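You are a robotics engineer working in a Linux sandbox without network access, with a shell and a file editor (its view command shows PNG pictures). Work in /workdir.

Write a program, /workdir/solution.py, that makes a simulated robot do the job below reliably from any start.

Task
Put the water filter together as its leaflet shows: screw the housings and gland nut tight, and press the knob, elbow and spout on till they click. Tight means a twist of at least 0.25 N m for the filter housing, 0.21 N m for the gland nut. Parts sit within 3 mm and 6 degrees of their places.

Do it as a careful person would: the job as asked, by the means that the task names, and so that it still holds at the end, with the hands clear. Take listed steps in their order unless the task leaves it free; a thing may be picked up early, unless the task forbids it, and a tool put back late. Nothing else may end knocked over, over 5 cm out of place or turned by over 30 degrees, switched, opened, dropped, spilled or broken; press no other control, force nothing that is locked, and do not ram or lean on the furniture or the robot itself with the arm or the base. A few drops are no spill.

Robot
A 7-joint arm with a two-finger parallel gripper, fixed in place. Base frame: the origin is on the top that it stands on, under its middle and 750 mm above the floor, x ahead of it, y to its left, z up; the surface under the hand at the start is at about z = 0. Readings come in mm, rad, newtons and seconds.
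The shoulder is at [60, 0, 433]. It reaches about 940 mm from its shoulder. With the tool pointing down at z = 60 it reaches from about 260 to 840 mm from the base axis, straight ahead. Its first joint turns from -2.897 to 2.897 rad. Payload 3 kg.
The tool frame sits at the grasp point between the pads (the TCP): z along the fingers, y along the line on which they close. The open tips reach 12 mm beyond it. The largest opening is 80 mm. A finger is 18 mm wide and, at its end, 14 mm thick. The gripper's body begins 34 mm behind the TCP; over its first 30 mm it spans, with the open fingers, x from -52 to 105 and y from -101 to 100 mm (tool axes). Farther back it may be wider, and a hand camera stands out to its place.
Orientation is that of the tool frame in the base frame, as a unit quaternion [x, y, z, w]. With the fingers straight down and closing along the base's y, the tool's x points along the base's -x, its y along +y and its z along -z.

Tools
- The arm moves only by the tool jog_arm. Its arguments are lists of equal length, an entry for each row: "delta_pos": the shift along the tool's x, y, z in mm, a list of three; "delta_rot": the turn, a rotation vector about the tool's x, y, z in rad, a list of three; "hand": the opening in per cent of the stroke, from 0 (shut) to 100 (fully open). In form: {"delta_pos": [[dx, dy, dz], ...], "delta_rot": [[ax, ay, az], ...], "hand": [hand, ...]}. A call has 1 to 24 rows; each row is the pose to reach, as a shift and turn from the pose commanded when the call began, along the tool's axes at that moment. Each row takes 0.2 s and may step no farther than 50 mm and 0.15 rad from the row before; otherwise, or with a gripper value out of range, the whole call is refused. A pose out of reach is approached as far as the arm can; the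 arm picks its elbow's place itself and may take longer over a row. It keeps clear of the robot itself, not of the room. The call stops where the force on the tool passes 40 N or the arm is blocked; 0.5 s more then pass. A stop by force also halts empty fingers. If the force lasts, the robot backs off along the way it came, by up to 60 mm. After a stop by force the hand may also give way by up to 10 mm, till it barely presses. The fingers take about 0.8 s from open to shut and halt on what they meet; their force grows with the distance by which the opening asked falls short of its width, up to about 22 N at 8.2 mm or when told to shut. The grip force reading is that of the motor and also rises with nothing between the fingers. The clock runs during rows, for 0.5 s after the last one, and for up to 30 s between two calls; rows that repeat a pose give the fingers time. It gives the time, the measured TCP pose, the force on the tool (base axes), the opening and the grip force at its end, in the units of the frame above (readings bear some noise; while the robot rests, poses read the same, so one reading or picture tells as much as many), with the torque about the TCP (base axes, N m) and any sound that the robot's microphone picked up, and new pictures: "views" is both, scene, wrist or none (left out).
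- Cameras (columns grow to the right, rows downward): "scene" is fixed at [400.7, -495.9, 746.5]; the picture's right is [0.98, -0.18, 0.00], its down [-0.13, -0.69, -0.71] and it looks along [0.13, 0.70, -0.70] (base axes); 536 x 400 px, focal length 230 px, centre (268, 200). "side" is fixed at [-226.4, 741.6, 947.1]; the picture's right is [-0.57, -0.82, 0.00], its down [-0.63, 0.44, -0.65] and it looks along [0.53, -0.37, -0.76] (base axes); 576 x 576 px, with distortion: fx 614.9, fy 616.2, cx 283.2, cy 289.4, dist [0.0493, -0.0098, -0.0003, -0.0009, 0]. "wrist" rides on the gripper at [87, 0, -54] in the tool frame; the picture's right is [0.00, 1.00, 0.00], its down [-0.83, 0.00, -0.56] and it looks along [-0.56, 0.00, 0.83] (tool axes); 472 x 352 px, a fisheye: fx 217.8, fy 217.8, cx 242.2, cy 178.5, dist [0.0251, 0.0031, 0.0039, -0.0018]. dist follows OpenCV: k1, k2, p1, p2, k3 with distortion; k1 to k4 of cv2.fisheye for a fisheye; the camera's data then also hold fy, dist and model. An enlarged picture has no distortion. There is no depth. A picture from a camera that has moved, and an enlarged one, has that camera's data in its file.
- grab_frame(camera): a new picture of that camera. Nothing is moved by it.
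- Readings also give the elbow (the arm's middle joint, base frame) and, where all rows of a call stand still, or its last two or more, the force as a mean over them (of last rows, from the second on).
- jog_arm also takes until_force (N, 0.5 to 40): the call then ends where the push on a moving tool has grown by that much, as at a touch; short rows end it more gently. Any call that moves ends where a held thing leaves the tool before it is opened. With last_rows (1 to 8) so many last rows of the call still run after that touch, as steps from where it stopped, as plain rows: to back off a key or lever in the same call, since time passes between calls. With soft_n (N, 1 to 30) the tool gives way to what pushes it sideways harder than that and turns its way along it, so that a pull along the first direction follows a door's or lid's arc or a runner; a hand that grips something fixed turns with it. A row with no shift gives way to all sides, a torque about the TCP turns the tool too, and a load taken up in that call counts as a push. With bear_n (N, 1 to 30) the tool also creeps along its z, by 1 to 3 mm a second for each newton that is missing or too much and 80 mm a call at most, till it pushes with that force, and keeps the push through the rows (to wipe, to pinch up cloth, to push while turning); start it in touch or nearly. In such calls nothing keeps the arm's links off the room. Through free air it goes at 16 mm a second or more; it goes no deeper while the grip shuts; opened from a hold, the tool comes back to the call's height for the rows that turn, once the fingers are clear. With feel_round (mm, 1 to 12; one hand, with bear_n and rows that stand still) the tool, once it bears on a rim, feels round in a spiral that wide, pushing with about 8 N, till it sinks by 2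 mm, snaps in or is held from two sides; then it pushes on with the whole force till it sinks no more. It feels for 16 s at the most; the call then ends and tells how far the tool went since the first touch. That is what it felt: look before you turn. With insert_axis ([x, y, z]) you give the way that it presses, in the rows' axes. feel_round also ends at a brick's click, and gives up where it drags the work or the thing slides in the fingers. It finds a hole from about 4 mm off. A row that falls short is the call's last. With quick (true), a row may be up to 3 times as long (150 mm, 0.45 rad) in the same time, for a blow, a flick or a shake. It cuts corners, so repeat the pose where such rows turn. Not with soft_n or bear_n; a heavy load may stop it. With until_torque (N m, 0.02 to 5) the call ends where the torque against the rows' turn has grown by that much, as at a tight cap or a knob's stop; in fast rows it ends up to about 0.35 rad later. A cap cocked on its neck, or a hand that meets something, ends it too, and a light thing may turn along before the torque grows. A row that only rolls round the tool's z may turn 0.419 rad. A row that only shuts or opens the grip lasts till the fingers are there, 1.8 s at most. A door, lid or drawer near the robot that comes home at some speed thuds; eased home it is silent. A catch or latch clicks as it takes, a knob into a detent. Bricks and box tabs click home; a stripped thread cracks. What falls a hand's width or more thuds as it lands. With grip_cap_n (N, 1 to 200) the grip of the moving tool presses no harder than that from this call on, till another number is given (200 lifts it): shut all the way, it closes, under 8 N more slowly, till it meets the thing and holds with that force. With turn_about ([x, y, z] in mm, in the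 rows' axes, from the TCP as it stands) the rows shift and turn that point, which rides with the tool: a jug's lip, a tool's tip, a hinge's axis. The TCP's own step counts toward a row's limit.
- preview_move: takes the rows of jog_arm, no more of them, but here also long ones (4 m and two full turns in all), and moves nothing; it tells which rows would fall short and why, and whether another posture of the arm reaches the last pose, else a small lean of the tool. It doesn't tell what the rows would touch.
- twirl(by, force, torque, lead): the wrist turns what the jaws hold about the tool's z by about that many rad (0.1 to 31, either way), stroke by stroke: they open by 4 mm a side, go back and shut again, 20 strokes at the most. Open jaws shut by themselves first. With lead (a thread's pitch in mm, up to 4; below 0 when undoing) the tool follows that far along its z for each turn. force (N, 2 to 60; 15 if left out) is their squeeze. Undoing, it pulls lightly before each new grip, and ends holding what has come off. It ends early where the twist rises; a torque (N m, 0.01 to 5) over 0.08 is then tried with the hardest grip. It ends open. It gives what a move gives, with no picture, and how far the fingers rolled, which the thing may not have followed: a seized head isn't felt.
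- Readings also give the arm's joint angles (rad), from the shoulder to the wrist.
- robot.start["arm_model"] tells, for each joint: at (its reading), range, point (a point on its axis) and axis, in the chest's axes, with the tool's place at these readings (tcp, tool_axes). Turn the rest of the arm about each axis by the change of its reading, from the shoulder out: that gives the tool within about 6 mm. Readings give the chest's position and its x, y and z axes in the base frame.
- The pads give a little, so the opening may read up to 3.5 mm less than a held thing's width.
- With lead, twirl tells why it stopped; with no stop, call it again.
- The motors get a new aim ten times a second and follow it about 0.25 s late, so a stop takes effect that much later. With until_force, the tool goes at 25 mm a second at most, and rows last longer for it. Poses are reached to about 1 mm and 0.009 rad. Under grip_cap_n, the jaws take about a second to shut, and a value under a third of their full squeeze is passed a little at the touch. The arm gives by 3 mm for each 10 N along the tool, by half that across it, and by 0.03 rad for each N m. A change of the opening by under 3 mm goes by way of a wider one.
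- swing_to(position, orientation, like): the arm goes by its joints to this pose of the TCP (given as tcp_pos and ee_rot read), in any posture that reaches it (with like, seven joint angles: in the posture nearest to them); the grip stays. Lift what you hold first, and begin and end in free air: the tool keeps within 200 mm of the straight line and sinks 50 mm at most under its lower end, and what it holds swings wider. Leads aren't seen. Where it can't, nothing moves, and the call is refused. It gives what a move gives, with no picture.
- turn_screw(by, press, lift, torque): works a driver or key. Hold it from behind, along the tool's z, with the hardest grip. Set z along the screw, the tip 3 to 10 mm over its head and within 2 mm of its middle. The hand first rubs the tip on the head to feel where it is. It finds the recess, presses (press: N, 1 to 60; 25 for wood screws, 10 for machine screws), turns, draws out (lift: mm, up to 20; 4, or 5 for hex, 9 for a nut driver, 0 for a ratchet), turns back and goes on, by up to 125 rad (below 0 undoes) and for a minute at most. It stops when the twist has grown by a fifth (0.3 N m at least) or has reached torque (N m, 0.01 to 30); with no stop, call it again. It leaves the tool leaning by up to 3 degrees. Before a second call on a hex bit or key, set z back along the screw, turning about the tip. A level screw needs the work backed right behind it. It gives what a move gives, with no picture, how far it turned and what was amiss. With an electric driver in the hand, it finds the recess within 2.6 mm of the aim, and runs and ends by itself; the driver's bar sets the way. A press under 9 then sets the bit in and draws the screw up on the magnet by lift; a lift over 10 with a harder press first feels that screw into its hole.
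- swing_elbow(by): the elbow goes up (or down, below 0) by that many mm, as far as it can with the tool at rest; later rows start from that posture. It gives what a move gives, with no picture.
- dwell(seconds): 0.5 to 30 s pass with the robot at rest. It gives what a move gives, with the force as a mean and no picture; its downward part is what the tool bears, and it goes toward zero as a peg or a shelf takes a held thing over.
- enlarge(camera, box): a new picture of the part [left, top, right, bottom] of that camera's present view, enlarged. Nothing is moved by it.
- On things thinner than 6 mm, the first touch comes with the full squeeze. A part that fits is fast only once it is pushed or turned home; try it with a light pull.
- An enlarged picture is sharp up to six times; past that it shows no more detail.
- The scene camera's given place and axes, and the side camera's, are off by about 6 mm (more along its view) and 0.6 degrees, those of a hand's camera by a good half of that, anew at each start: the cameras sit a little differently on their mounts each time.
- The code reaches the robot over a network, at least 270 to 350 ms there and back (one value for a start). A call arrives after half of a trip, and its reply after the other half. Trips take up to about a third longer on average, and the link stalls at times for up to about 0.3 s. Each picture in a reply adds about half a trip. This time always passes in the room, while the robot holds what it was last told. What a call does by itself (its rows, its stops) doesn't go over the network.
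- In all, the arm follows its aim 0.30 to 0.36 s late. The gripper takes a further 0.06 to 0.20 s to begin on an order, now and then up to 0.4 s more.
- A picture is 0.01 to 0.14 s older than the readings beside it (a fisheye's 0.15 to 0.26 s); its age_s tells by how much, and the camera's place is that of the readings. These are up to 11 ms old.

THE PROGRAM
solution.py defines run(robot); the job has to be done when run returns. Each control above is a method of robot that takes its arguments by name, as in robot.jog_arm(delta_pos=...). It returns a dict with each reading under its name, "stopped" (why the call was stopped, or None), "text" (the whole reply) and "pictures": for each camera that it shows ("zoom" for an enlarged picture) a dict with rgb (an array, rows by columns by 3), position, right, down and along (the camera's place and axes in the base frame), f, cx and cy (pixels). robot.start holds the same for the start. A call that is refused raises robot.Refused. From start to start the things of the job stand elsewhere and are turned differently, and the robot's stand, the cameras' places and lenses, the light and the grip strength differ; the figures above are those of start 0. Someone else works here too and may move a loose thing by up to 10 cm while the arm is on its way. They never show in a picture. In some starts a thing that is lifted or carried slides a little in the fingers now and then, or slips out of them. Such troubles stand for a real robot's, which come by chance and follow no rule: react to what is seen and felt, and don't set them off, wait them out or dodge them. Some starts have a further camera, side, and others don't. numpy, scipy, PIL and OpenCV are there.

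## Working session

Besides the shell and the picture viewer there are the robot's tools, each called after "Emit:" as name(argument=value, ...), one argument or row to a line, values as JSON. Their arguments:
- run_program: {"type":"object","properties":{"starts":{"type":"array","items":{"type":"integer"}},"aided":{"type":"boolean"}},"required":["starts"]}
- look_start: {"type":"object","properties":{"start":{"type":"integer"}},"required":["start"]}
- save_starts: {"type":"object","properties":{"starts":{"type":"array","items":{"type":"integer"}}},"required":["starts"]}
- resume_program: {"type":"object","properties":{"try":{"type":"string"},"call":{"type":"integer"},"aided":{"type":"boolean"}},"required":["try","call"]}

Start 0 reads:
time_s: 0.0
tcp_pos: [486.0, 192.5, 377.7]
ee_rot: [0.0, 1.0, 0.0, 0.0]
wrist_force: [-0.1, 0.9, -0.4]
moment: [-0.02, -0.01, -0.01]
finger_gap: 80.1
grasp_force: 0.0
joint angles: [0.368, -0.173, 0.054, 2.412, 0.012, 0.901, 0.415]
elbow: [83.4, 12.8, 757.2]
chest position: [-0.1, 0.1, 433.0]
chest axes: [[1.0, 0.0, 0.0], [0.0, 1.0, 0.0], [0.0, 0.0, 1.0]]
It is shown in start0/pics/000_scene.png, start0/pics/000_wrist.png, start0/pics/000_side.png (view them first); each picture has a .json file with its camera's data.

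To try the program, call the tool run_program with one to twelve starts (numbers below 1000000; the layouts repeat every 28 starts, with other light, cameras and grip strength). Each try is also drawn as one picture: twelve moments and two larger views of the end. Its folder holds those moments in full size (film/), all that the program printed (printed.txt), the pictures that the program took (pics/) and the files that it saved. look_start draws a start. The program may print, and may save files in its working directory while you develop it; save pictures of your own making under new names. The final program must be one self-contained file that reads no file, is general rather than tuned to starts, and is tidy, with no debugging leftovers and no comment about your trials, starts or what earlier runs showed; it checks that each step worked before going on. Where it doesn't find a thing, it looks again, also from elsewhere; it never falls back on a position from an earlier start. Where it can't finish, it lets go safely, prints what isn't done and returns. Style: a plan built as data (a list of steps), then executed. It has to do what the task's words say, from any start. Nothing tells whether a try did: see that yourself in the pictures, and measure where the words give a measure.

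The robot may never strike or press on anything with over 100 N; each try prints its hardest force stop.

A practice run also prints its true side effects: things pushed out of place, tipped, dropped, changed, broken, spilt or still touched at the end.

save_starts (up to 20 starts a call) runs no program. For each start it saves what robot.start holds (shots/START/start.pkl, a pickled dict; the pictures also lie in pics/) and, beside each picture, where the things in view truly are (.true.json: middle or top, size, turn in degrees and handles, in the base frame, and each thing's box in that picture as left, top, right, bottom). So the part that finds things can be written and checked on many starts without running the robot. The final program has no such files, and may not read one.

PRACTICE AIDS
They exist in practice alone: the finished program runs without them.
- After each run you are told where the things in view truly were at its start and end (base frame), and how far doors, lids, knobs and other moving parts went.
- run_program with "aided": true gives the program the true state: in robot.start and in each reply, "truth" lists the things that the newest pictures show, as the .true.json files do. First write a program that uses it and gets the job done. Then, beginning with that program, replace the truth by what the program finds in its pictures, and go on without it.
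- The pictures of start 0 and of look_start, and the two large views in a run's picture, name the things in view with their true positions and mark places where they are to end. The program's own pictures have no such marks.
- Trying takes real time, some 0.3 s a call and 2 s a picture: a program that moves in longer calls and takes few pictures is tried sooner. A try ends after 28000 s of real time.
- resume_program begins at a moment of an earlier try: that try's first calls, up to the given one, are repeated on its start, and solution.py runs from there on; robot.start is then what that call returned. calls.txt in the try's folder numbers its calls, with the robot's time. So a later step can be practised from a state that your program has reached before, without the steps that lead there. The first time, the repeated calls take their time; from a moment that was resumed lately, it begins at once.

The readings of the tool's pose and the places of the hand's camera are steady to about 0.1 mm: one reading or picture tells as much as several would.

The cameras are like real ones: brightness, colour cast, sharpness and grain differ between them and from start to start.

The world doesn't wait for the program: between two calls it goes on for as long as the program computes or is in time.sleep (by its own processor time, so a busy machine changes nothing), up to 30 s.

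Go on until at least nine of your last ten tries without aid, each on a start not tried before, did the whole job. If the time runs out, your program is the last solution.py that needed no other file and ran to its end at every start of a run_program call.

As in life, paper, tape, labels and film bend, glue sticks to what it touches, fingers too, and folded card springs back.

```bash
cd /workdir; ls -laR . | head -50; for f in start0/pics/*.json; do echo $f; cat $f; echo; done; nproc; free -g; python3 -V; python3 -c "import cv2, scipy, numpy; print(cv2.__version__, scipy.__version__, numpy.__version__)"
```

```text
.:
total 16
drwxr-xr-x  4 agent agent 4096 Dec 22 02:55 .
drwxr-xr-x 22 root  root  4096 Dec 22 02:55 ..
drwxr-xr-x  2 agent agent 4096 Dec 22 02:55 pics
drwxr-xr-x  3 agent agent 4096 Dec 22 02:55 start0

./pics:
total 8
drwxr-xr-x 2 agent agent 4096 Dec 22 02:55 .
drwxr-xr-x 4 agent agent 4096 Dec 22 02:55 ..

./start0:
total 12
drwxr-xr-x 3 agent agent 4096 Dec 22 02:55 .
drwxr-xr-x 4 agent agent 4096 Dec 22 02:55 ..
drwxr-xr-x 2 agent agent 4096 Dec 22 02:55 pics

./start0/pics:
total 948
drwxr-xr-x 2 agent agent   4096 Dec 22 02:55 .
drwxr-xr-x 3 agent agent   4096 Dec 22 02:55 ..
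-rw-r--r-- 1 agent agent    193 Jan  1  1970 000_scene.json
-rw-r--r-- 1 agent agent 296656 Jan  1  1970 000_scene.png
-rw-r--r-- 1 agent agent    275 Jan  1  1970 000_side.json
-rw-r--r-- 1 agent agent 424466 Jan  1  1970 000_side.png
-rw-r--r-- 1 agent agent    269 Jan  1  1970 000_wrist.json
-rw-r--r-- 1 agent agent 224667 Jan  1  1970 000_wrist.png
start0/pics/000_scene.json
{"position": [400.7, -495.9, 746.5], "right": [0.9835, -0.1811, 0.0], "down": [-0.1272, -0.6908, -0.7118], "along": [0.1289, 0.7, -0.7024], "f": 229.5, "cx": 268.0, "cy": 200.0, "age_s": 0.044}
start0/pics/000_side.json
{"position": [-226.4, 741.6, 947.1], "right": [-0.5724, -0.82, 0.0], "down": [-0.6259, 0.4369, -0.6461], "along": [0.5298, -0.3698, -0.7633], "f": 614.9, "cx": 283.2, "cy": 289.4, "fy": 616.2, "dist": [0.0493, -0.0098, -0.0003, -0.0009, 0], "model": "radial", "age_s": 0.026}
start0/pics/000_wrist.json
{"position": [399.1, 192.3, 431.2], "right": [-0.0008, 1.0, -0.0004], "down": [0.8273, 0.0009, 0.5617], "along": [0.5617, 0.0002, -0.8273], "f": 217.8, "cx": 242.2, "cy": 178.5, "fy": 217.8, "dist": [0.0251, 0.0031, 0.0039, -0.0018], "model": "fisheye", "age_s": 0.222}
2
               total        used        free      shared  buff/cache   available
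Mem:               3           0           3           0           0           3
Swap:              0           0           0
Python 3.13.15
4.12.0 1.16.1 2.3.5
```

View /workdir/start0/pics/000_scene.png

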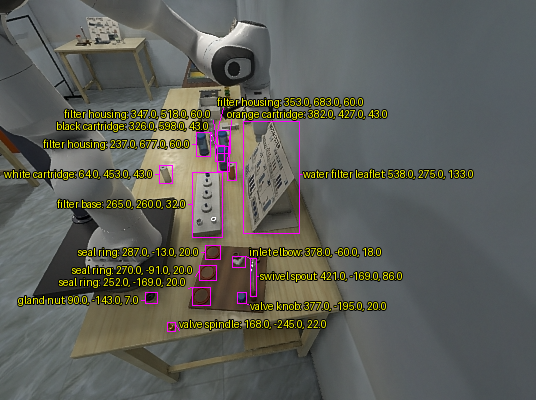

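View /workdir/start0/pics/000_wrist.png

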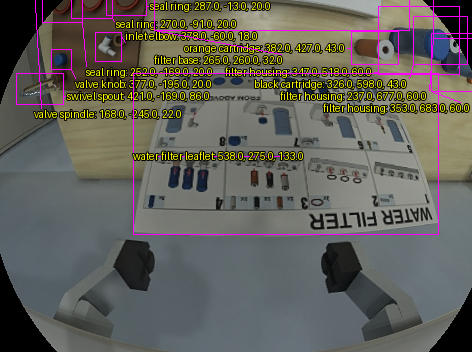

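View /workdir/start0/pics/000_side.png

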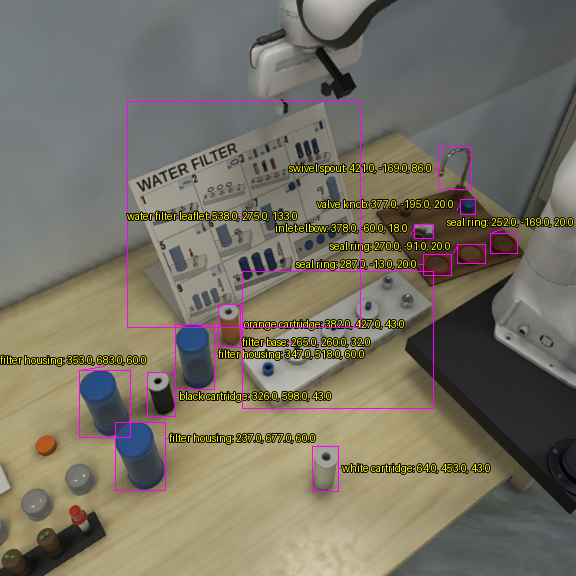

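Emit:
save_starts(
  starts=[0,1,2,3,4,5,6,7,8,9,10,11,12,13],
)

```text
shots/0: start.pkl, pics/000_scene.true.json, pics/000_wrist.true.json, pics/000_side.true.json
shots/1: start.pkl, pics/000_scene.true.json, pics/000_wrist.true.json, pics/000_side.true.json
shots/2: start.pkl, pics/000_scene.true.json, pics/000_wrist.true.json, pics/000_side.true.json
shots/3: start.pkl, pics/000_scene.true.json, pics/000_wrist.true.json, pics/000_side.true.json
shots/4: start.pkl, pics/000_scene.true.json, pics/000_wrist.true.json, pics/000_side.true.json
shots/5: start.pkl, pics/000_scene.true.json, pics/000_wrist.true.json, pics/000_side.true.json
shots/6: start.pkl, pics/000_scene.true.json, pics/000_wrist.true.json, pics/000_side.true.json
shots/7: start.pkl, pics/000_scene.true.json, pics/000_wrist.true.json, pics/000_side.true.json
shots/8: start.pkl, pics/000_scene.true.json, pics/000_wrist.true.json, pics/000_side.true.json
shots/9: start.pkl, pics/000_scene.true.json, pics/000_wrist.true.json, pics/000_side.true.json
shots/10: start.pkl, pics/000_scene.true.json, pics/000_wrist.true.json, pics/000_side.true.json
shots/11: start.pkl, pics/000_scene.true.json, pics/000_wrist.true.json, pics/000_side.true.json
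shots/12: start.pkl, pics/000_scene.true.json, pics/000_wrist.true.json, pics/000_side.true.json
shots/13: start.pkl, pics/000_scene.true.json, pics/000_wrist.true.json, pics/000_side.true.json
```

```bash
cd /workdir; ls -R shots | head -40; cat shots/0/pics/*side*.true.json; python3 -c "
import pickle
d=pickle.load(open('shots/0/start.pkl','rb'))
for k,v in d.items():
    if k=='pictures':
        for c,p in v.items(): print(c,{a:(b if a!='rgb' else b.shape) for a,b in p.items()})
    else: print(k,v)
"
```

```text
shots:
0
1
10
11
12
13
2
3
4
5
6
7
8
9

shots/0:
pics
start.pkl

shots/0/pics:
000_scene.json
000_scene.png
000_scene.true.json
000_side.json
000_side.png
000_side.true.json
000_wrist.json
000_wrist.png
000_wrist.true.json

shots/1:
pics
start.pkl

shots/1/pics:
000_scene.json
000_scene.png
000_scene.true.json
000_side.json
{"time_s": 0.0, "things": [{"name": "seal ring", "centre": [287.0, -13.0, 20.0], "size": [55.0, 55.0, 4.0], "yaw": -103.0, "tilt": 0, "foot_top_z": [18.0, 22.0], "box": [423, 254, 451, 275]}, {"name": "white cartridge", "centre": [64.0, 453.0, 43.0], "size": [35.0, 33.0, 85.0], "yaw": -124.0, "tilt": 0, "foot_top_z": [0.0, 85.0], "box": [312, 446, 338, 491]}, {"name": "seal ring", "centre": [270.0, -91.0, 20.0], "size": [55.0, 55.0, 4.0], "yaw": -103.0, "tilt": 0, "foot_top_z": [18.0, 22.0], "box": [457, 244, 485, 263]}, {"name": "black cartridge", "centre": [326.0, 598.0, 43.0], "size": [35.0, 33.0, 85.0], "yaw": 14.0, "tilt": 0, "foot_top_z": [0.0, 85.0], "box": [147, 372, 175, 416]}, {"name": "seal ring", "centre": [252.0, -169.0, 20.0], "size": [55.0, 55.0, 4.0], "yaw": -103.0, "tilt": 0, "foot_top_z": [18.0, 22.0], "box": [490, 233, 517, 253]}, {"name": "orange cartridge", "centre": [382.0, 427.0, 43.0], "size": [35.0, 33.0, 85.0],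 "yaw": 23.0, "tilt": 0, "foot_top_z": [0.0, 85.0], "box": [218, 304, 240, 347]}, {"name": "valve spindle", "centre": [168.0, -245.0, 22.0], "size": [14.0, 14.0, 44.0], "yaw": -122.0, "tilt": 0, "foot_top_z": [0.0, 44.0]}, {"name": "filter housing", "centre": [237.0, 677.0, 60.0], "size": [56.0, 56.0, 120.0], "yaw": -158.0, "tilt": 0, "foot_top_z": [0.0, 120.0], "box": [115, 422, 165, 490]}, {"name": "filter housing", "centre": [347.0, 518.0, 60.0], "size": [56.0, 56.0, 120.0], "yaw": 32.0, "tilt": 0, "foot_top_z": [0.0, 120.0], "box": [175, 324, 214, 389]}, {"name": "filter housing", "centre": [353.0, 683.0, 60.0], "size": [56.0, 56.0, 120.0], "yaw": 45.0, "tilt": 0, "foot_top_z": [0.0, 120.0], "box": [79, 370, 130, 437]}, {"name": "gland nut", "centre": [90.0, -143.0, 7.0], "size": [31.0, 31.0, 14.0], "yaw": 77.0, "tilt": 0, "foot_top_z": [0.0, 14.0]}, {"name": "valve knob", "centre": [377.0, -195.0, 20.0], "size": [28.0, 28.0, 19.0], "yaw": 86.0, "tilt": 0, "foot_top_z": [10.0, 29.0], "box": [460, 199, 475, 214]}, {"name": "swivel spout", "centre": [421.0, -169.0, 86.0], "size": [12.0, 76.0, 153.0], "yaw": 167.0, "tilt": 1, "foot_top_z": [9.0, 163.0], "box": [438, 147, 471, 189]}, {"name": "inlet elbow", "centre": [378.0, -60.0, 18.0], "size": [33.0, 16.0, 40.0], "yaw": -39.0, "tilt": 90, "foot_top_z": [9.0, 26.0], "box": [414, 224, 433, 238]}, {"name": "water filter leaflet", "centre": [538.0, 275.0, 133.0], "size": [420.0, 193.0, 265.0], "yaw": -90.0, "tilt": 0, "foot_top_z": [0.0, 265.0], "box": [127, 101, 360, 327]}, {"name": "filter base", "centre": [265.0, 260.0, 32.0], "size": [370.0, 110.0, 64.0], "yaw": -90.0, "tilt": 0, "foot_top_z": [0.0, 64.0], "box": [242, 271, 433, 408]}]}stopped None
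text time_s: 0.0
tcp_pos: [486.0, 192.5, 377.7]
ee_rot: [0.0, 1.0, 0.0, 0.0]
wrist_force: [-0.1, 0.9, -0.4]
moment: [-0.02, -0.01, -0.01]
finger_gap: 80.1
grasp_force: 0.0
joint angles: [0.368, -0.173, 0.054, 2.412, 0.012, 0.901, 0.415]
elbow: [83.4, 12.8, 757.2]
chest position: [-0.1, 0.1, 433.0]
chest axes: [[1.0, 0.0, 0.0], [0.0, 1.0, 0.0], [0.0, 0.0, 1.0]]
time_s 0.0
tcp_pos [486.0, 192.5, 377.7]
ee_rot [0.0, 1.0, 0.0, 0.0]
wrist_force [-0.1, 0.9, -0.4]
moment [-0.02, -0.01, -0.01]
finger_gap 80.1
grasp_force 0.0
joint angles [0.368, -0.173, 0.054, 2.412, 0.012, 0.901, 0.415]
elbow [83.4, 12.8, 757.2]
chest position [-0.1, 0.1, 433.0]
chest axes [[1.0, 0.0, 0.0], [0.0, 1.0, 0.0], [0.0, 0.0, 1.0]]
scene {'position': array([ 400.7, -495.9,  746.5]), 'right': array([ 0.9835, -0.1811,  0.    ]), 'down': array([-0.1272, -0.6908, -0.7118]), 'along': array([ 0.1289,  0.7   , -0.7024]), 'f': 229.5, 'cx': 268.0, 'cy': 200.0, 'age_s': 0.044, 'rgb': (400, 536, 3)}
wrist {'position': array([399.1, 192.3, 431.2]), 'right': array([-8.e-04,  1.e+00, -4.e-04]), 'down': array([0.8273, 0.0009, 0.5617]), 'along': array([ 5.617e-01,  2.000e-04, -8.273e-01]), 'f': 217.8, 'cx': 242.2, 'cy': 178.5, 'fy': 217.8, 'dist': array([ 0.0251,  0.0031,  0.0039, -0.0018]), 'model': 'fisheye', 'age_s': 0.222, 'rgb': (352, 472, 3)}
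side {'position': array([-226.4,  741.6,  947.1]), 'right': array([-0.5724, -0.82  ,  0.    ]), 'down': array([-0.6259,  0.4369, -0.6461]), 'along': array([ 0.5298, -0.3698, -0.7633]), 'f': 614.9, 'cx': 283.2, 'cy': 289.4, 'fy': 616.2, 'dist': array([ 0.0493, -0.0098, -0.0003, -0.0009,  0.    ]), 'model': 'radial', 'age_s': 0.026, 'rgb': (576, 576, 3)}
arm_model {'at': [0.36879, -0.17226, 0.05463, 2.41257, 0.01204, 0.90111, 0.41521], 'range': [[-2.86234, 2.86234], [-1.72788, 1.72788], [-2.86234, 2.86234], [0.10472, 3.03687], [-2.86234, 2.86234], [-0.57596, 3.12414], [-3.64774, 2.07694]], 'point': [[60.0, 0.0, 0.0], [60.0, 0.0, 0.0], [9.5, -19.5, 311.4], [83.5, 13.9, 325.5], [405.5, 156.9, 151.8], [405.5, 156.9, 151.8], [486.0, 192.4, 44.8]], 'axis': [[0.0, 0.0, 1.0], [-0.3605, 0.9327, 0.0], [-0.16, -0.0618, 0.9852], [-0.4101, 0.912, -0.0093], [0.7174, 0.3163, -0.6207], [-0.4033, 0.9151, 0.0], [0.0, 0.0, -1.0]], 'slides': [False, False, False, False, False, False, False], 'tcp': [486.0, 192.4, -55.2], 'tool_axes': [[-1.0, 0.0001, 0.0], [0.0001, 1.0, 0.0], [0.0, 0.0, -1.0]]}
```

Emit:
save_starts(
  starts=[14,15,16,17,18,19,20,21,22,23,24,25,26,27],
)

```text
shots/14: start.pkl, pics/000_scene.true.json, pics/000_wrist.true.json, pics/000_side.true.json
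shots/15: start.pkl, pics/000_scene.true.json, pics/000_wrist.true.json, pics/000_side.true.json
shots/16: start.pkl, pics/000_scene.true.json, pics/000_wrist.true.json, pics/000_side.true.json
shots/17: start.pkl, pics/000_scene.true.json, pics/000_wrist.true.json, pics/000_side.true.json
shots/18: start.pkl, pics/000_scene.true.json, pics/000_wrist.true.json, pics/000_side.true.json
shots/19: start.pkl, pics/000_scene.true.json, pics/000_wrist.true.json, pics/000_side.true.json
shots/20: start.pkl, pics/000_scene.true.json, pics/000_wrist.true.json, pics/000_side.true.json
shots/21: start.pkl, pics/000_scene.true.json, pics/000_wrist.true.json, pics/000_side.true.json
shots/22: start.pkl, pics/000_scene.true.json, pics/000_wrist.true.json, pics/000_side.true.json
shots/23: start.pkl, pics/000_scene.true.json, pics/000_wrist.true.json, pics/000_side.true.json
shots/24: start.pkl, pics/000_scene.true.json, pics/000_wrist.true.json, pics/000_side.true.json
shots/25: start.pkl, pics/000_scene.true.json, pics/000_wrist.true.json, pics/000_side.true.json
shots/26: start.pkl, pics/000_scene.true.json, pics/000_wrist.true.json, pics/000_side.true.json
shots/27: start.pkl, pics/000_scene.true.json, pics/000_wrist.true.json, pics/000_side.true.json
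```

```bash
cd /workdir; cat > solution.py <<'E'
import numpy as np
from PIL import Image
def run(robot):
    print(robot.start.keys())
    print(robot.start.get('truth'))
    for i,box in enumerate([[125,95,365,335],[125,150,245,270],[200,120,320,240],[260,95,380,215],[150,220,270,340],[230,180,350,300],[235,270,435,410]]):
        r=robot.enlarge(camera='side',box=box)
        print(r['text'],{k:v for k,v in r['pictures']['zoom'].items() if k!='rgb'},r['pictures']['zoom']['rgb'].shape)
    for i,box in enumerate([[130,70,440,240],[130,140,230,240],[210,140,310,240],[290,140,390,240],[350,140,450,240]]):
        r=robot.enlarge(camera='wrist',box=box)
        print(r['text'],{k:v for k,v in r['pictures']['zoom'].items() if k!='rgb'},r['pictures']['zoom']['rgb'].shape)
E
```

```text
(no output)
```

Emit:
run_program(
  starts=[0],
  aided=true,
)

```text
start 0: the program ran to its end; ended at 6 s after 12 calls; force stops 0; side effects: none; picture: runs/003_start0/film.png
truly, at the start (base frame, mm): seal ring middle [287.0, -13.0, 20.0], turned -103.0 degrees; white cartridge middle [64.0, 453.0, 43.0], turned -124.0 degrees; seal ring middle [270.0, -91.0, 20.0], turned -103.0 degrees; black cartridge middle [326.0, 598.0, 43.0], turned 14.0 degrees; seal ring middle [252.0, -169.0, 20.0], turned -103.0 degrees; orange cartridge middle [382.0, 427.0, 43.0], turned 23.0 degrees; valve spindle middle [168.0, -245.0, 22.0], turned -122.0 degrees; filter housing middle [237.0, 677.0, 60.0], turned -158.0 degrees; filter housing middle [347.0, 518.0, 60.0], turned 32.0 degrees; filter housing middle [353.0, 683.0, 60.0], turned 45.0 degrees; gland nut middle [90.0, -143.0, 7.0], turned 77.0 degrees; valve knob middle [377.0, -195.0, 20.0], turned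 86.0 degrees; swivel spout middle [421.0, -169.0, 86.0], turned 167.0 degrees; inlet elbow middle [378.0, -60.0, 18.0], turned -39.0 degrees; water filter leaflet middle [538.0, 275.0, 133.0], turned -90.0 degrees; filter base middle [265.0, 260.0, 32.0], turned -90.0 degrees
truly, at the end (base frame, mm): seal ring middle [287.0, -13.0, 20.0], turned -103.0 degrees; white cartridge middle [64.0, 453.0, 43.0], turned -124.0 degrees; seal ring middle [270.0, -91.0, 20.0], turned -103.0 degrees; black cartridge middle [326.0, 598.0, 43.0], turned 14.0 degrees; seal ring middle [252.0, -169.0, 20.0], turned -103.0 degrees; orange cartridge middle [382.0, 427.0, 43.0], turned 23.0 degrees; valve spindle middle [168.0, -245.0, 22.0], turned -122.0 degrees; filter housing middle [237.0, 677.0, 60.0], turned -158.0 degrees; filter housing middle [347.0, 518.0, 60.0], turned 32.0 degrees; filter housing middle [353.0, 683.0, 60.0], turned 45.0 degrees; gland nut middle [90.0, -143.0, 7.0], turned 77.0 degrees; valve knob middle [377.0, -195.0, 20.0], turned 86.0 degrees; swivel spout middle [421.0, -169.0, 86.0], turned 167.0 degrees; inlet elbow middle [378.0, -60.0, 18.0], turned -39.0 degrees; water filter leaflet middle [538.0, 275.0, 133.0], turned -90.0 degrees; filter base middle [265.0, 260.0, 32.0], turned -90.0 degrees
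9, -0.6461]), 'along': array([ 0.5298, -0.3698, -0.7633]), 'f': 2957.6, 'cx': 111.2, 'cy': 930.2, 'age_s': 0.048} (576, 576, 3)
4.81 times; it has an f, cx and cy of its own {'position': array([-226.4,  741.6,  947.1]), 'right': array([-0.5724, -0.82  ,  0.    ]), 'down': array([-0.6259,  0.4369, -0.6461]), 'along': array([ 0.5298, -0.3698, -0.7633]), 'f': 2959.6, 'cx': 639.2, 'cy': 332.9, 'age_s': 0.052} (576, 576, 3)
4.80 times; it has an f, cx and cy of its own {'position': array([-226.4,  741.6,  947.1]), 'right': array([-0.5724, -0.82  ,  0.    ]), 'down': array([-0.6259,  0.4369, -0.6461]), 'along': array([ 0.5298, -0.3698, -0.7633]), 'f': 2953.6, 'cx': 255.3, 'cy': 524.2, 'age_s': 0.023} (576, 576, 3)
2.89 times; it has an f, cx and cy of its own {'position': array([-226.4,  741.6,  947.1]), 'right': array([-0.5724, -0.82  ,  0.    ]), 'down': array([-0.6259,  0.4369, -0.6461]), 'along': array([ 0.5298, -0.3698, -0.7633]), 'f': 1774.3, 'cx': 138.9, 'cy': 142.5, 'age_s': 0.028} (576, 576, 3)
1.09 times; it has an f, cx and cy of its own {'position': array([399.1, 192.3, 431.2]), 'right': array([-8.e-04,  1.e+00, -3.e-04]), 'down': array([0.8273, 0.0009, 0.5617]), 'along': array([ 5.617e-01,  2.000e-04, -8.273e-01]), 'f': 236.6, 'cx': 145.1, 'cy': 278.6, 'age_s': 0.228} (472, 472, 3)
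4.15 times; it has an f, cx and cy of its own {'position': array([399.1, 192.3, 431.2]), 'right': array([-8.e-04,  1.e+00, -3.e-04]), 'down': array([0.8273, 0.0009, 0.5617]), 'along': array([ 5.617e-01,  2.000e-04, -8.273e-01]), 'f': 904.7, 'cx': 522.4, 'cy': 180.8, 'age_s': 0.233} (472, 472, 3)
4.49 times; it has an f, cx and cy of its own {'position': array([399.1, 192.3, 431.2]), 'right': array([-8.e-04,  1.e+00, -3.e-04]), 'down': array([0.8273, 0.0009, 0.5617]), 'along': array([ 5.617e-01,  2.000e-04, -8.273e-01]), 'f': 978.2, 'cx': 149.5, 'cy': 179.7, 'age_s': 0.237} (472, 472, 3)
3.65 times; it has an f, cx and cy of its own {'position': array([399.1, 192.3, 431.2]), 'right': array([-8.e-04,  1.e+00, -3.e-04]), 'down': array([0.8273, 0.0009, 0.5617]), 'along': array([ 5.617e-01,  2.000e-04, -8.273e-01]), 'f': 794.2, 'cx': -177.4, 'cy': 183.9, 'age_s': 0.231} (472, 472, 3)
2.53 times; it has an f, cx and cy of its own {'position': array([399.1, 192.3, 431.2]), 'right': array([-8.e-04,  1.e+00, -3.e-04]), 'down': array([0.8273, 0.0009, 0.5617]), 'along': array([ 5.617e-01,  2.000e-04, -8.273e-01]), 'f': 551.0, 'cx': -295.6, 'cy': 191.9, 'age_s': 0.246} (472, 472, 3)
```

```bash
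cd /workdir; ls -R runs/003_start0; cat runs/003_start0/printed.txt | head -c 5000; cat runs/003_start0/calls.txt
```

```text
runs/003_start0:
calls.txt
film
film.png
pics
printed.txt
solution.py

runs/003_start0/film:
00_0s.png
01_0s.png
02_0s.png
03_5s.png
04_5s.png
05_5s.png
06_5s.png
07_5s.png
08_5s.png
09_6s.png
10_6s.png
11_6s.png

runs/003_start0/pics:
000_scene.json
000_scene.png
000_side.json
000_side.png
000_wrist.json
000_wrist.png
001_zoom.json
001_zoom.png
002_zoom.json
002_zoom.png
003_zoom.json
003_zoom.png
004_zoom.json
004_zoom.png
005_zoom.json
005_zoom.png
006_zoom.json
006_zoom.png
007_zoom.json
007_zoom.png
008_zoom.json
008_zoom.png
009_zoom.json
009_zoom.png
010_zoom.json
010_zoom.png
012_zoom.json
012_zoom.png
013_zoom.json
013_zoom.png
dict_keys(['stopped', 'text', 'time_s', 'tcp_pos', 'ee_rot', 'wrist_force', 'moment', 'finger_gap', 'grasp_force', 'joint angles', 'elbow', 'chest position', 'chest axes', 'truth', 'pictures', 'arm_model'])
[{'name': 'seal ring', 'centre': [287.0, -13.0, 20.0], 'size': [55.0, 55.0, 4.0], 'yaw': -103.0, 'tilt': 0, 'foot_top_z': [18.0, 22.0]}, {'name': 'white cartridge', 'centre': [64.0, 453.0, 43.0], 'size': [35.0, 33.0, 85.0], 'yaw': -124.0, 'tilt': 0, 'foot_top_z': [0.0, 85.0]}, {'name': 'seal ring', 'centre': [270.0, -91.0, 20.0], 'size': [55.0, 55.0, 4.0], 'yaw': -103.0, 'tilt': 0, 'foot_top_z': [18.0, 22.0]}, {'name': 'black cartridge', 'centre': [326.0, 598.0, 43.0], 'size': [35.0, 33.0, 85.0], 'yaw': 14.0, 'tilt': 0, 'foot_top_z': [0.0, 85.0]}, {'name': 'seal ring', 'centre': [252.0, -169.0, 20.0], 'size': [55.0, 55.0, 4.0], 'yaw': -103.0, 'tilt': 0, 'foot_top_z': [18.0, 22.0]}, {'name': 'orange cartridge', 'centre': [382.0, 427.0, 43.0], 'size': [35.0, 33.0, 85.0], 'yaw': 23.0, 'tilt': 0, 'foot_top_z': [0.0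, 85.0]}, {'name': 'valve spindle', 'centre': [168.0, -245.0, 22.0], 'size': [14.0, 14.0, 44.0], 'yaw': -122.0, 'tilt': 0, 'foot_top_z': [0.0, 44.0]}, {'name': 'filter housing', 'centre': [237.0, 677.0, 60.0], 'size': [56.0, 56.0, 120.0], 'yaw': -158.0, 'tilt': 0, 'foot_top_z': [0.0, 120.0]}, {'name': 'filter housing', 'centre': [347.0, 518.0, 60.0], 'size': [56.0, 56.0, 120.0], 'yaw': 32.0, 'tilt': 0, 'foot_top_z': [0.0, 120.0]}, {'name': 'filter housing', 'centre': [353.0, 683.0, 60.0], 'size': [56.0, 56.0, 120.0], 'yaw': 45.0, 'tilt': 0, 'foot_top_z': [0.0, 120.0]}, {'name': 'gland nut', 'centre': [90.0, -143.0, 7.0], 'size': [31.0, 31.0, 14.0], 'yaw': 77.0, 'tilt': 0, 'foot_top_z': [0.0, 14.0]}, {'name': 'valve knob', 'centre': [377.0, -195.0, 20.0], 'size': [28.0, 28.0, 19.0], 'yaw': 86.0, 'tilt': 0, 'foot_top_z': [10.0, 29.0]}, {'name': 'swivel spout', 'centre': [421.0, -169.0, 86.0], 'size': [12.0, 76.0, 153.0], 'yaw': 167.0, 'tilt': 1, 'foot_top_z': [9.0, 163.0]}, {'name': 'inlet elbow', 'centre': [378.0, -60.0, 18.0], 'size': [33.0, 16.0, 40.0], 'yaw': -39.0, 'tilt': 90, 'foot_top_z': [9.0, 26.0]}, {'name': 'water filter leaflet', 'centre': [538.0, 275.0, 133.0], 'size': [420.0, 193.0, 265.0], 'yaw': -90.0, 'tilt': 0, 'foot_top_z': [0.0, 265.0]}, {'name': 'filter base', 'centre': [265.0, 260.0, 32.0], 'size': [370.0, 110.0, 64.0], 'yaw': -90.0, 'tilt': 0, 'foot_top_z': [0.0, 64.0]}]
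2.41 times; it has an f, cx and cy of its own {'position': array([-226.4,  741.6,  947.1]), 'right': array([-0.5724, -0.82  ,  0.    ]), 'down': array([-0.6259,  0.4369, -0.6461]), 'along': array([ 0.5298, -0.3698, -0.7633]), 'f': 1480.3, 'cx': 379.2, 'cy': 465.4, 'age_s': 0.025} (576, 576, 3)
4.82 times; it has an f, cx and cy of its own {'position': array([-226.4,  741.6,  947.1]), 'right': array([-0.5724, -0.82  ,  0.    ]), 'down': array([-0.6259,  0.4369, -0.6461]), 'along': array([ 0.5298, -0.3698, -0.7633]), 'f': 2963.6, 'cx': 759.2, 'cy': 668.5, 'age_s': 0.029} (576, 576, 3)
4.81 times; it has an f, cx and cy of its own {'position': array([-226.4,  741.6,  947.1]), 'right': array([-0.5724, -0.82  ,  0.    ]), 'down': array([-0.6259,  0.4369, -0.6461]), 'along': array([ 0.5298, -0.3698, -0.7633]), 'f': 2955.6, 'cx': 398.9, 'cy': 810.8, 'age_s': 0.044} (576, 576, 3)
4.81 times; it has an f, cx and cy of its own {'position': array([-226.4,  741.6,  947.1]), 'right': array([-0.5724, -0.82  ,  0.    ]), 'down': array([-0.6259,  0.4369, -0.6461]), 'along': array([ 0.5298, -0.3698, -0.7633]), 'f': 2957.6, 'cx': 111.2, 'cy': 930.2, 'age_s': 0.048} (576, 576, 3)
4.81 times; it has an f, cx and cy of its own {'position': array([-226.4,  741.6,  947.1]), 'right': array([-0.5724, -0.82  ,  0.    ]), 'down': array([-0.6259,  0.4369, -0.6461]), 'along': array([ 0.5298, -0.3698, -0.7633]), 'f': 2959.6, 'cx': 639.2, 'cy': 332.9, 'age_s': 0.052} (576, 576, 3)
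4.80 times; it has an f, cx and cy of its own {'position': array([-226.4,  741.6,  947.1]), 'right': array([-0.5724, -0.82  ,  0.    ]), 'down': array([-0.6259,  0.4369, -0.6461]), 'along': array([ 0.5298, -0.3698, -0.7633]), 'f': 2953.6, 'cx': 255.3, 'cy': 524.2, 'age_s': 0.023} (576, 576, 3)
2.89 times; it has an f, cx and cy of its own {'position': array([-226.4,  741.6,  947.1]), 'right': array([-0.5724, -0.82  ,  0.    ]), 'down': array([-0.6259,  0.4369, -0.6461]), 'along': array([ 0.5298, -0.3698, -0.7633]), 'f': 1774.3, 'cx': 138.9, 'cy': 142.5, 'age_s': 0.028} (576, 576, 3)
1.09 times; it has an f, cx and cy of its own {'position': array([399.1, 192.3, 431.2]), 'right': array([-8.e-04,  1.e+00, -3.e-04]), 'down': array([0.8273, 0.0009, 0.5617]), 'along': array([ 5.617e-01,  2.000e-04, -8.273e-01]), 'f': 236.6, 'cx': 145.1, 'cy': 278.6, 'age_s': 0.228} (472, 472, 3)
4.15 times; it has an f, cx and cy of its own {'position': array([399.1, 192.3, 431.2]), 'right': array([-8.e-04,  1.e+00, -3.e-04]), 'down': array([0.8273, 0.0009, 0.5617]), 'along': array([ 5.1 0.2 s enlarge
2 0.7 s enlarge
3 1.3 s enlarge
4 1.8 s enlarge
5 2.4 s enlarge
6 2.9 s enlarge
7 3.5 s enlarge
8 4.0 s enlarge
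9 4.5 s enlarge
10 5.1 s enlarge
11 5.6 s enlarge
12 6.2 s enlarge
```

View /workdir/runs/003_start0/film.png

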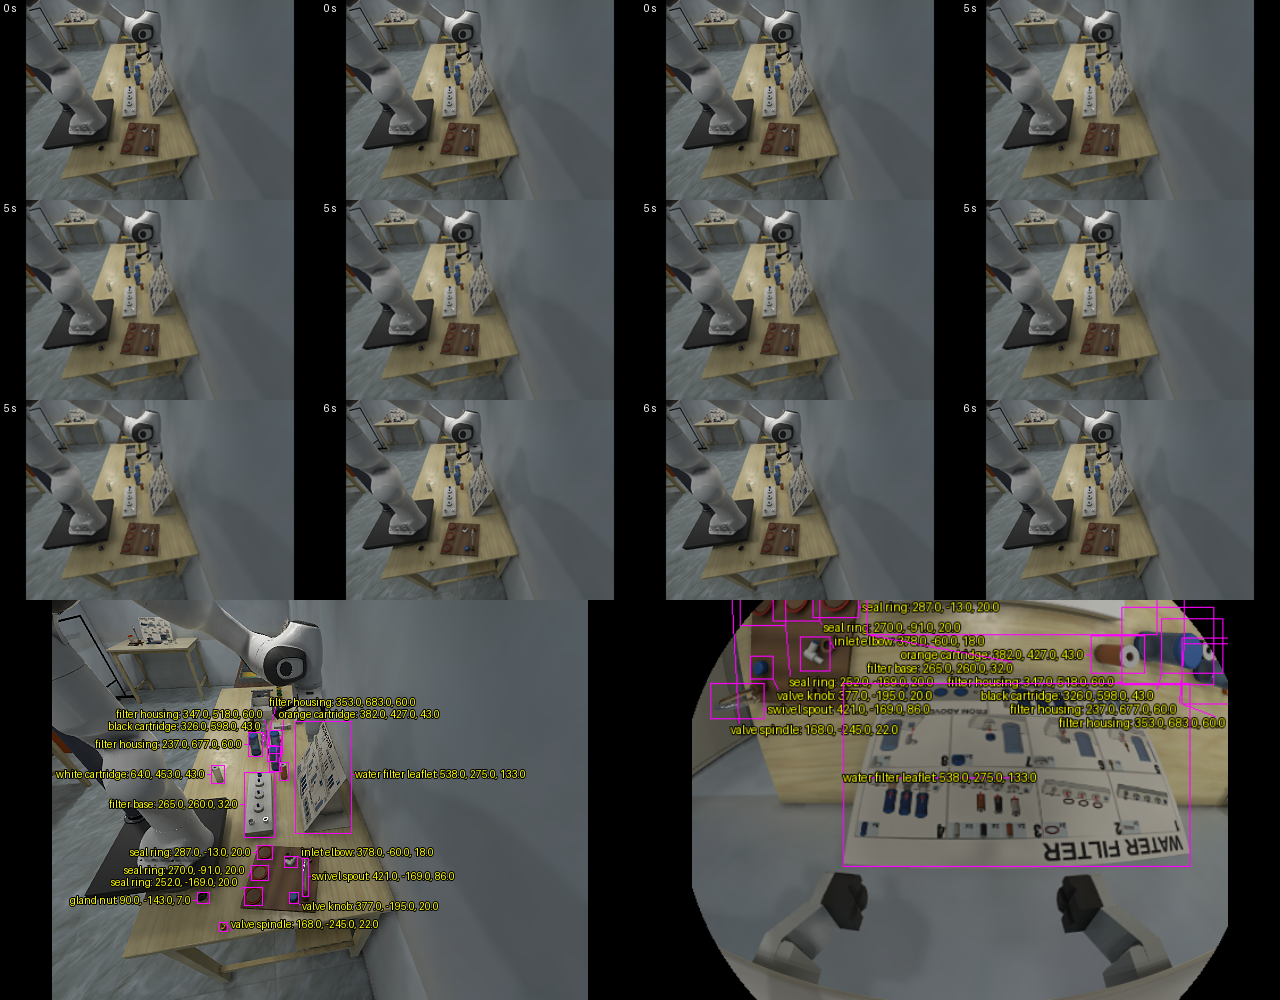

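```bash
cd /workdir; mkdir -p tmp; cat > mont.py <<'E'
import sys
from PIL import Image, ImageDraw
def mont(files,out,cols=3,scale=1.0,label=True):
    ims=[Image.open(f).convert('RGB') if isinstance(f,str) else Image.fromarray(f) for f in files]
    ims=[i.resize((int(i.width*scale),int(i.height*scale)),Image.LANCZOS) for i in ims]
    w=max(i.width for i in ims);h=max(i.height for i in ims)
    rows=(len(ims)+cols-1)//cols
    M=Image.new('RGB',(w*cols,h*rows))
    for k,i in enumerate(ims):
        if label:
            ImageDraw.Draw(i).text((3,3),(files[k][-28:] if isinstance(files[k],str) else str(k)),fill=(255,255,0))
        M.paste(i,((k%cols)*w,(k//cols)*h))
    M.save(out)
if __name__=='__main__':
    mont(sys.argv[4:],sys.argv[1],int(sys.argv[2]),float(sys.argv[3]))
E
python3 mont.py tmp/a.png 3 1 runs/003_start0/pics/00{2,3,4,5,6,7}_zoom.png
```

```text
(no output)
```

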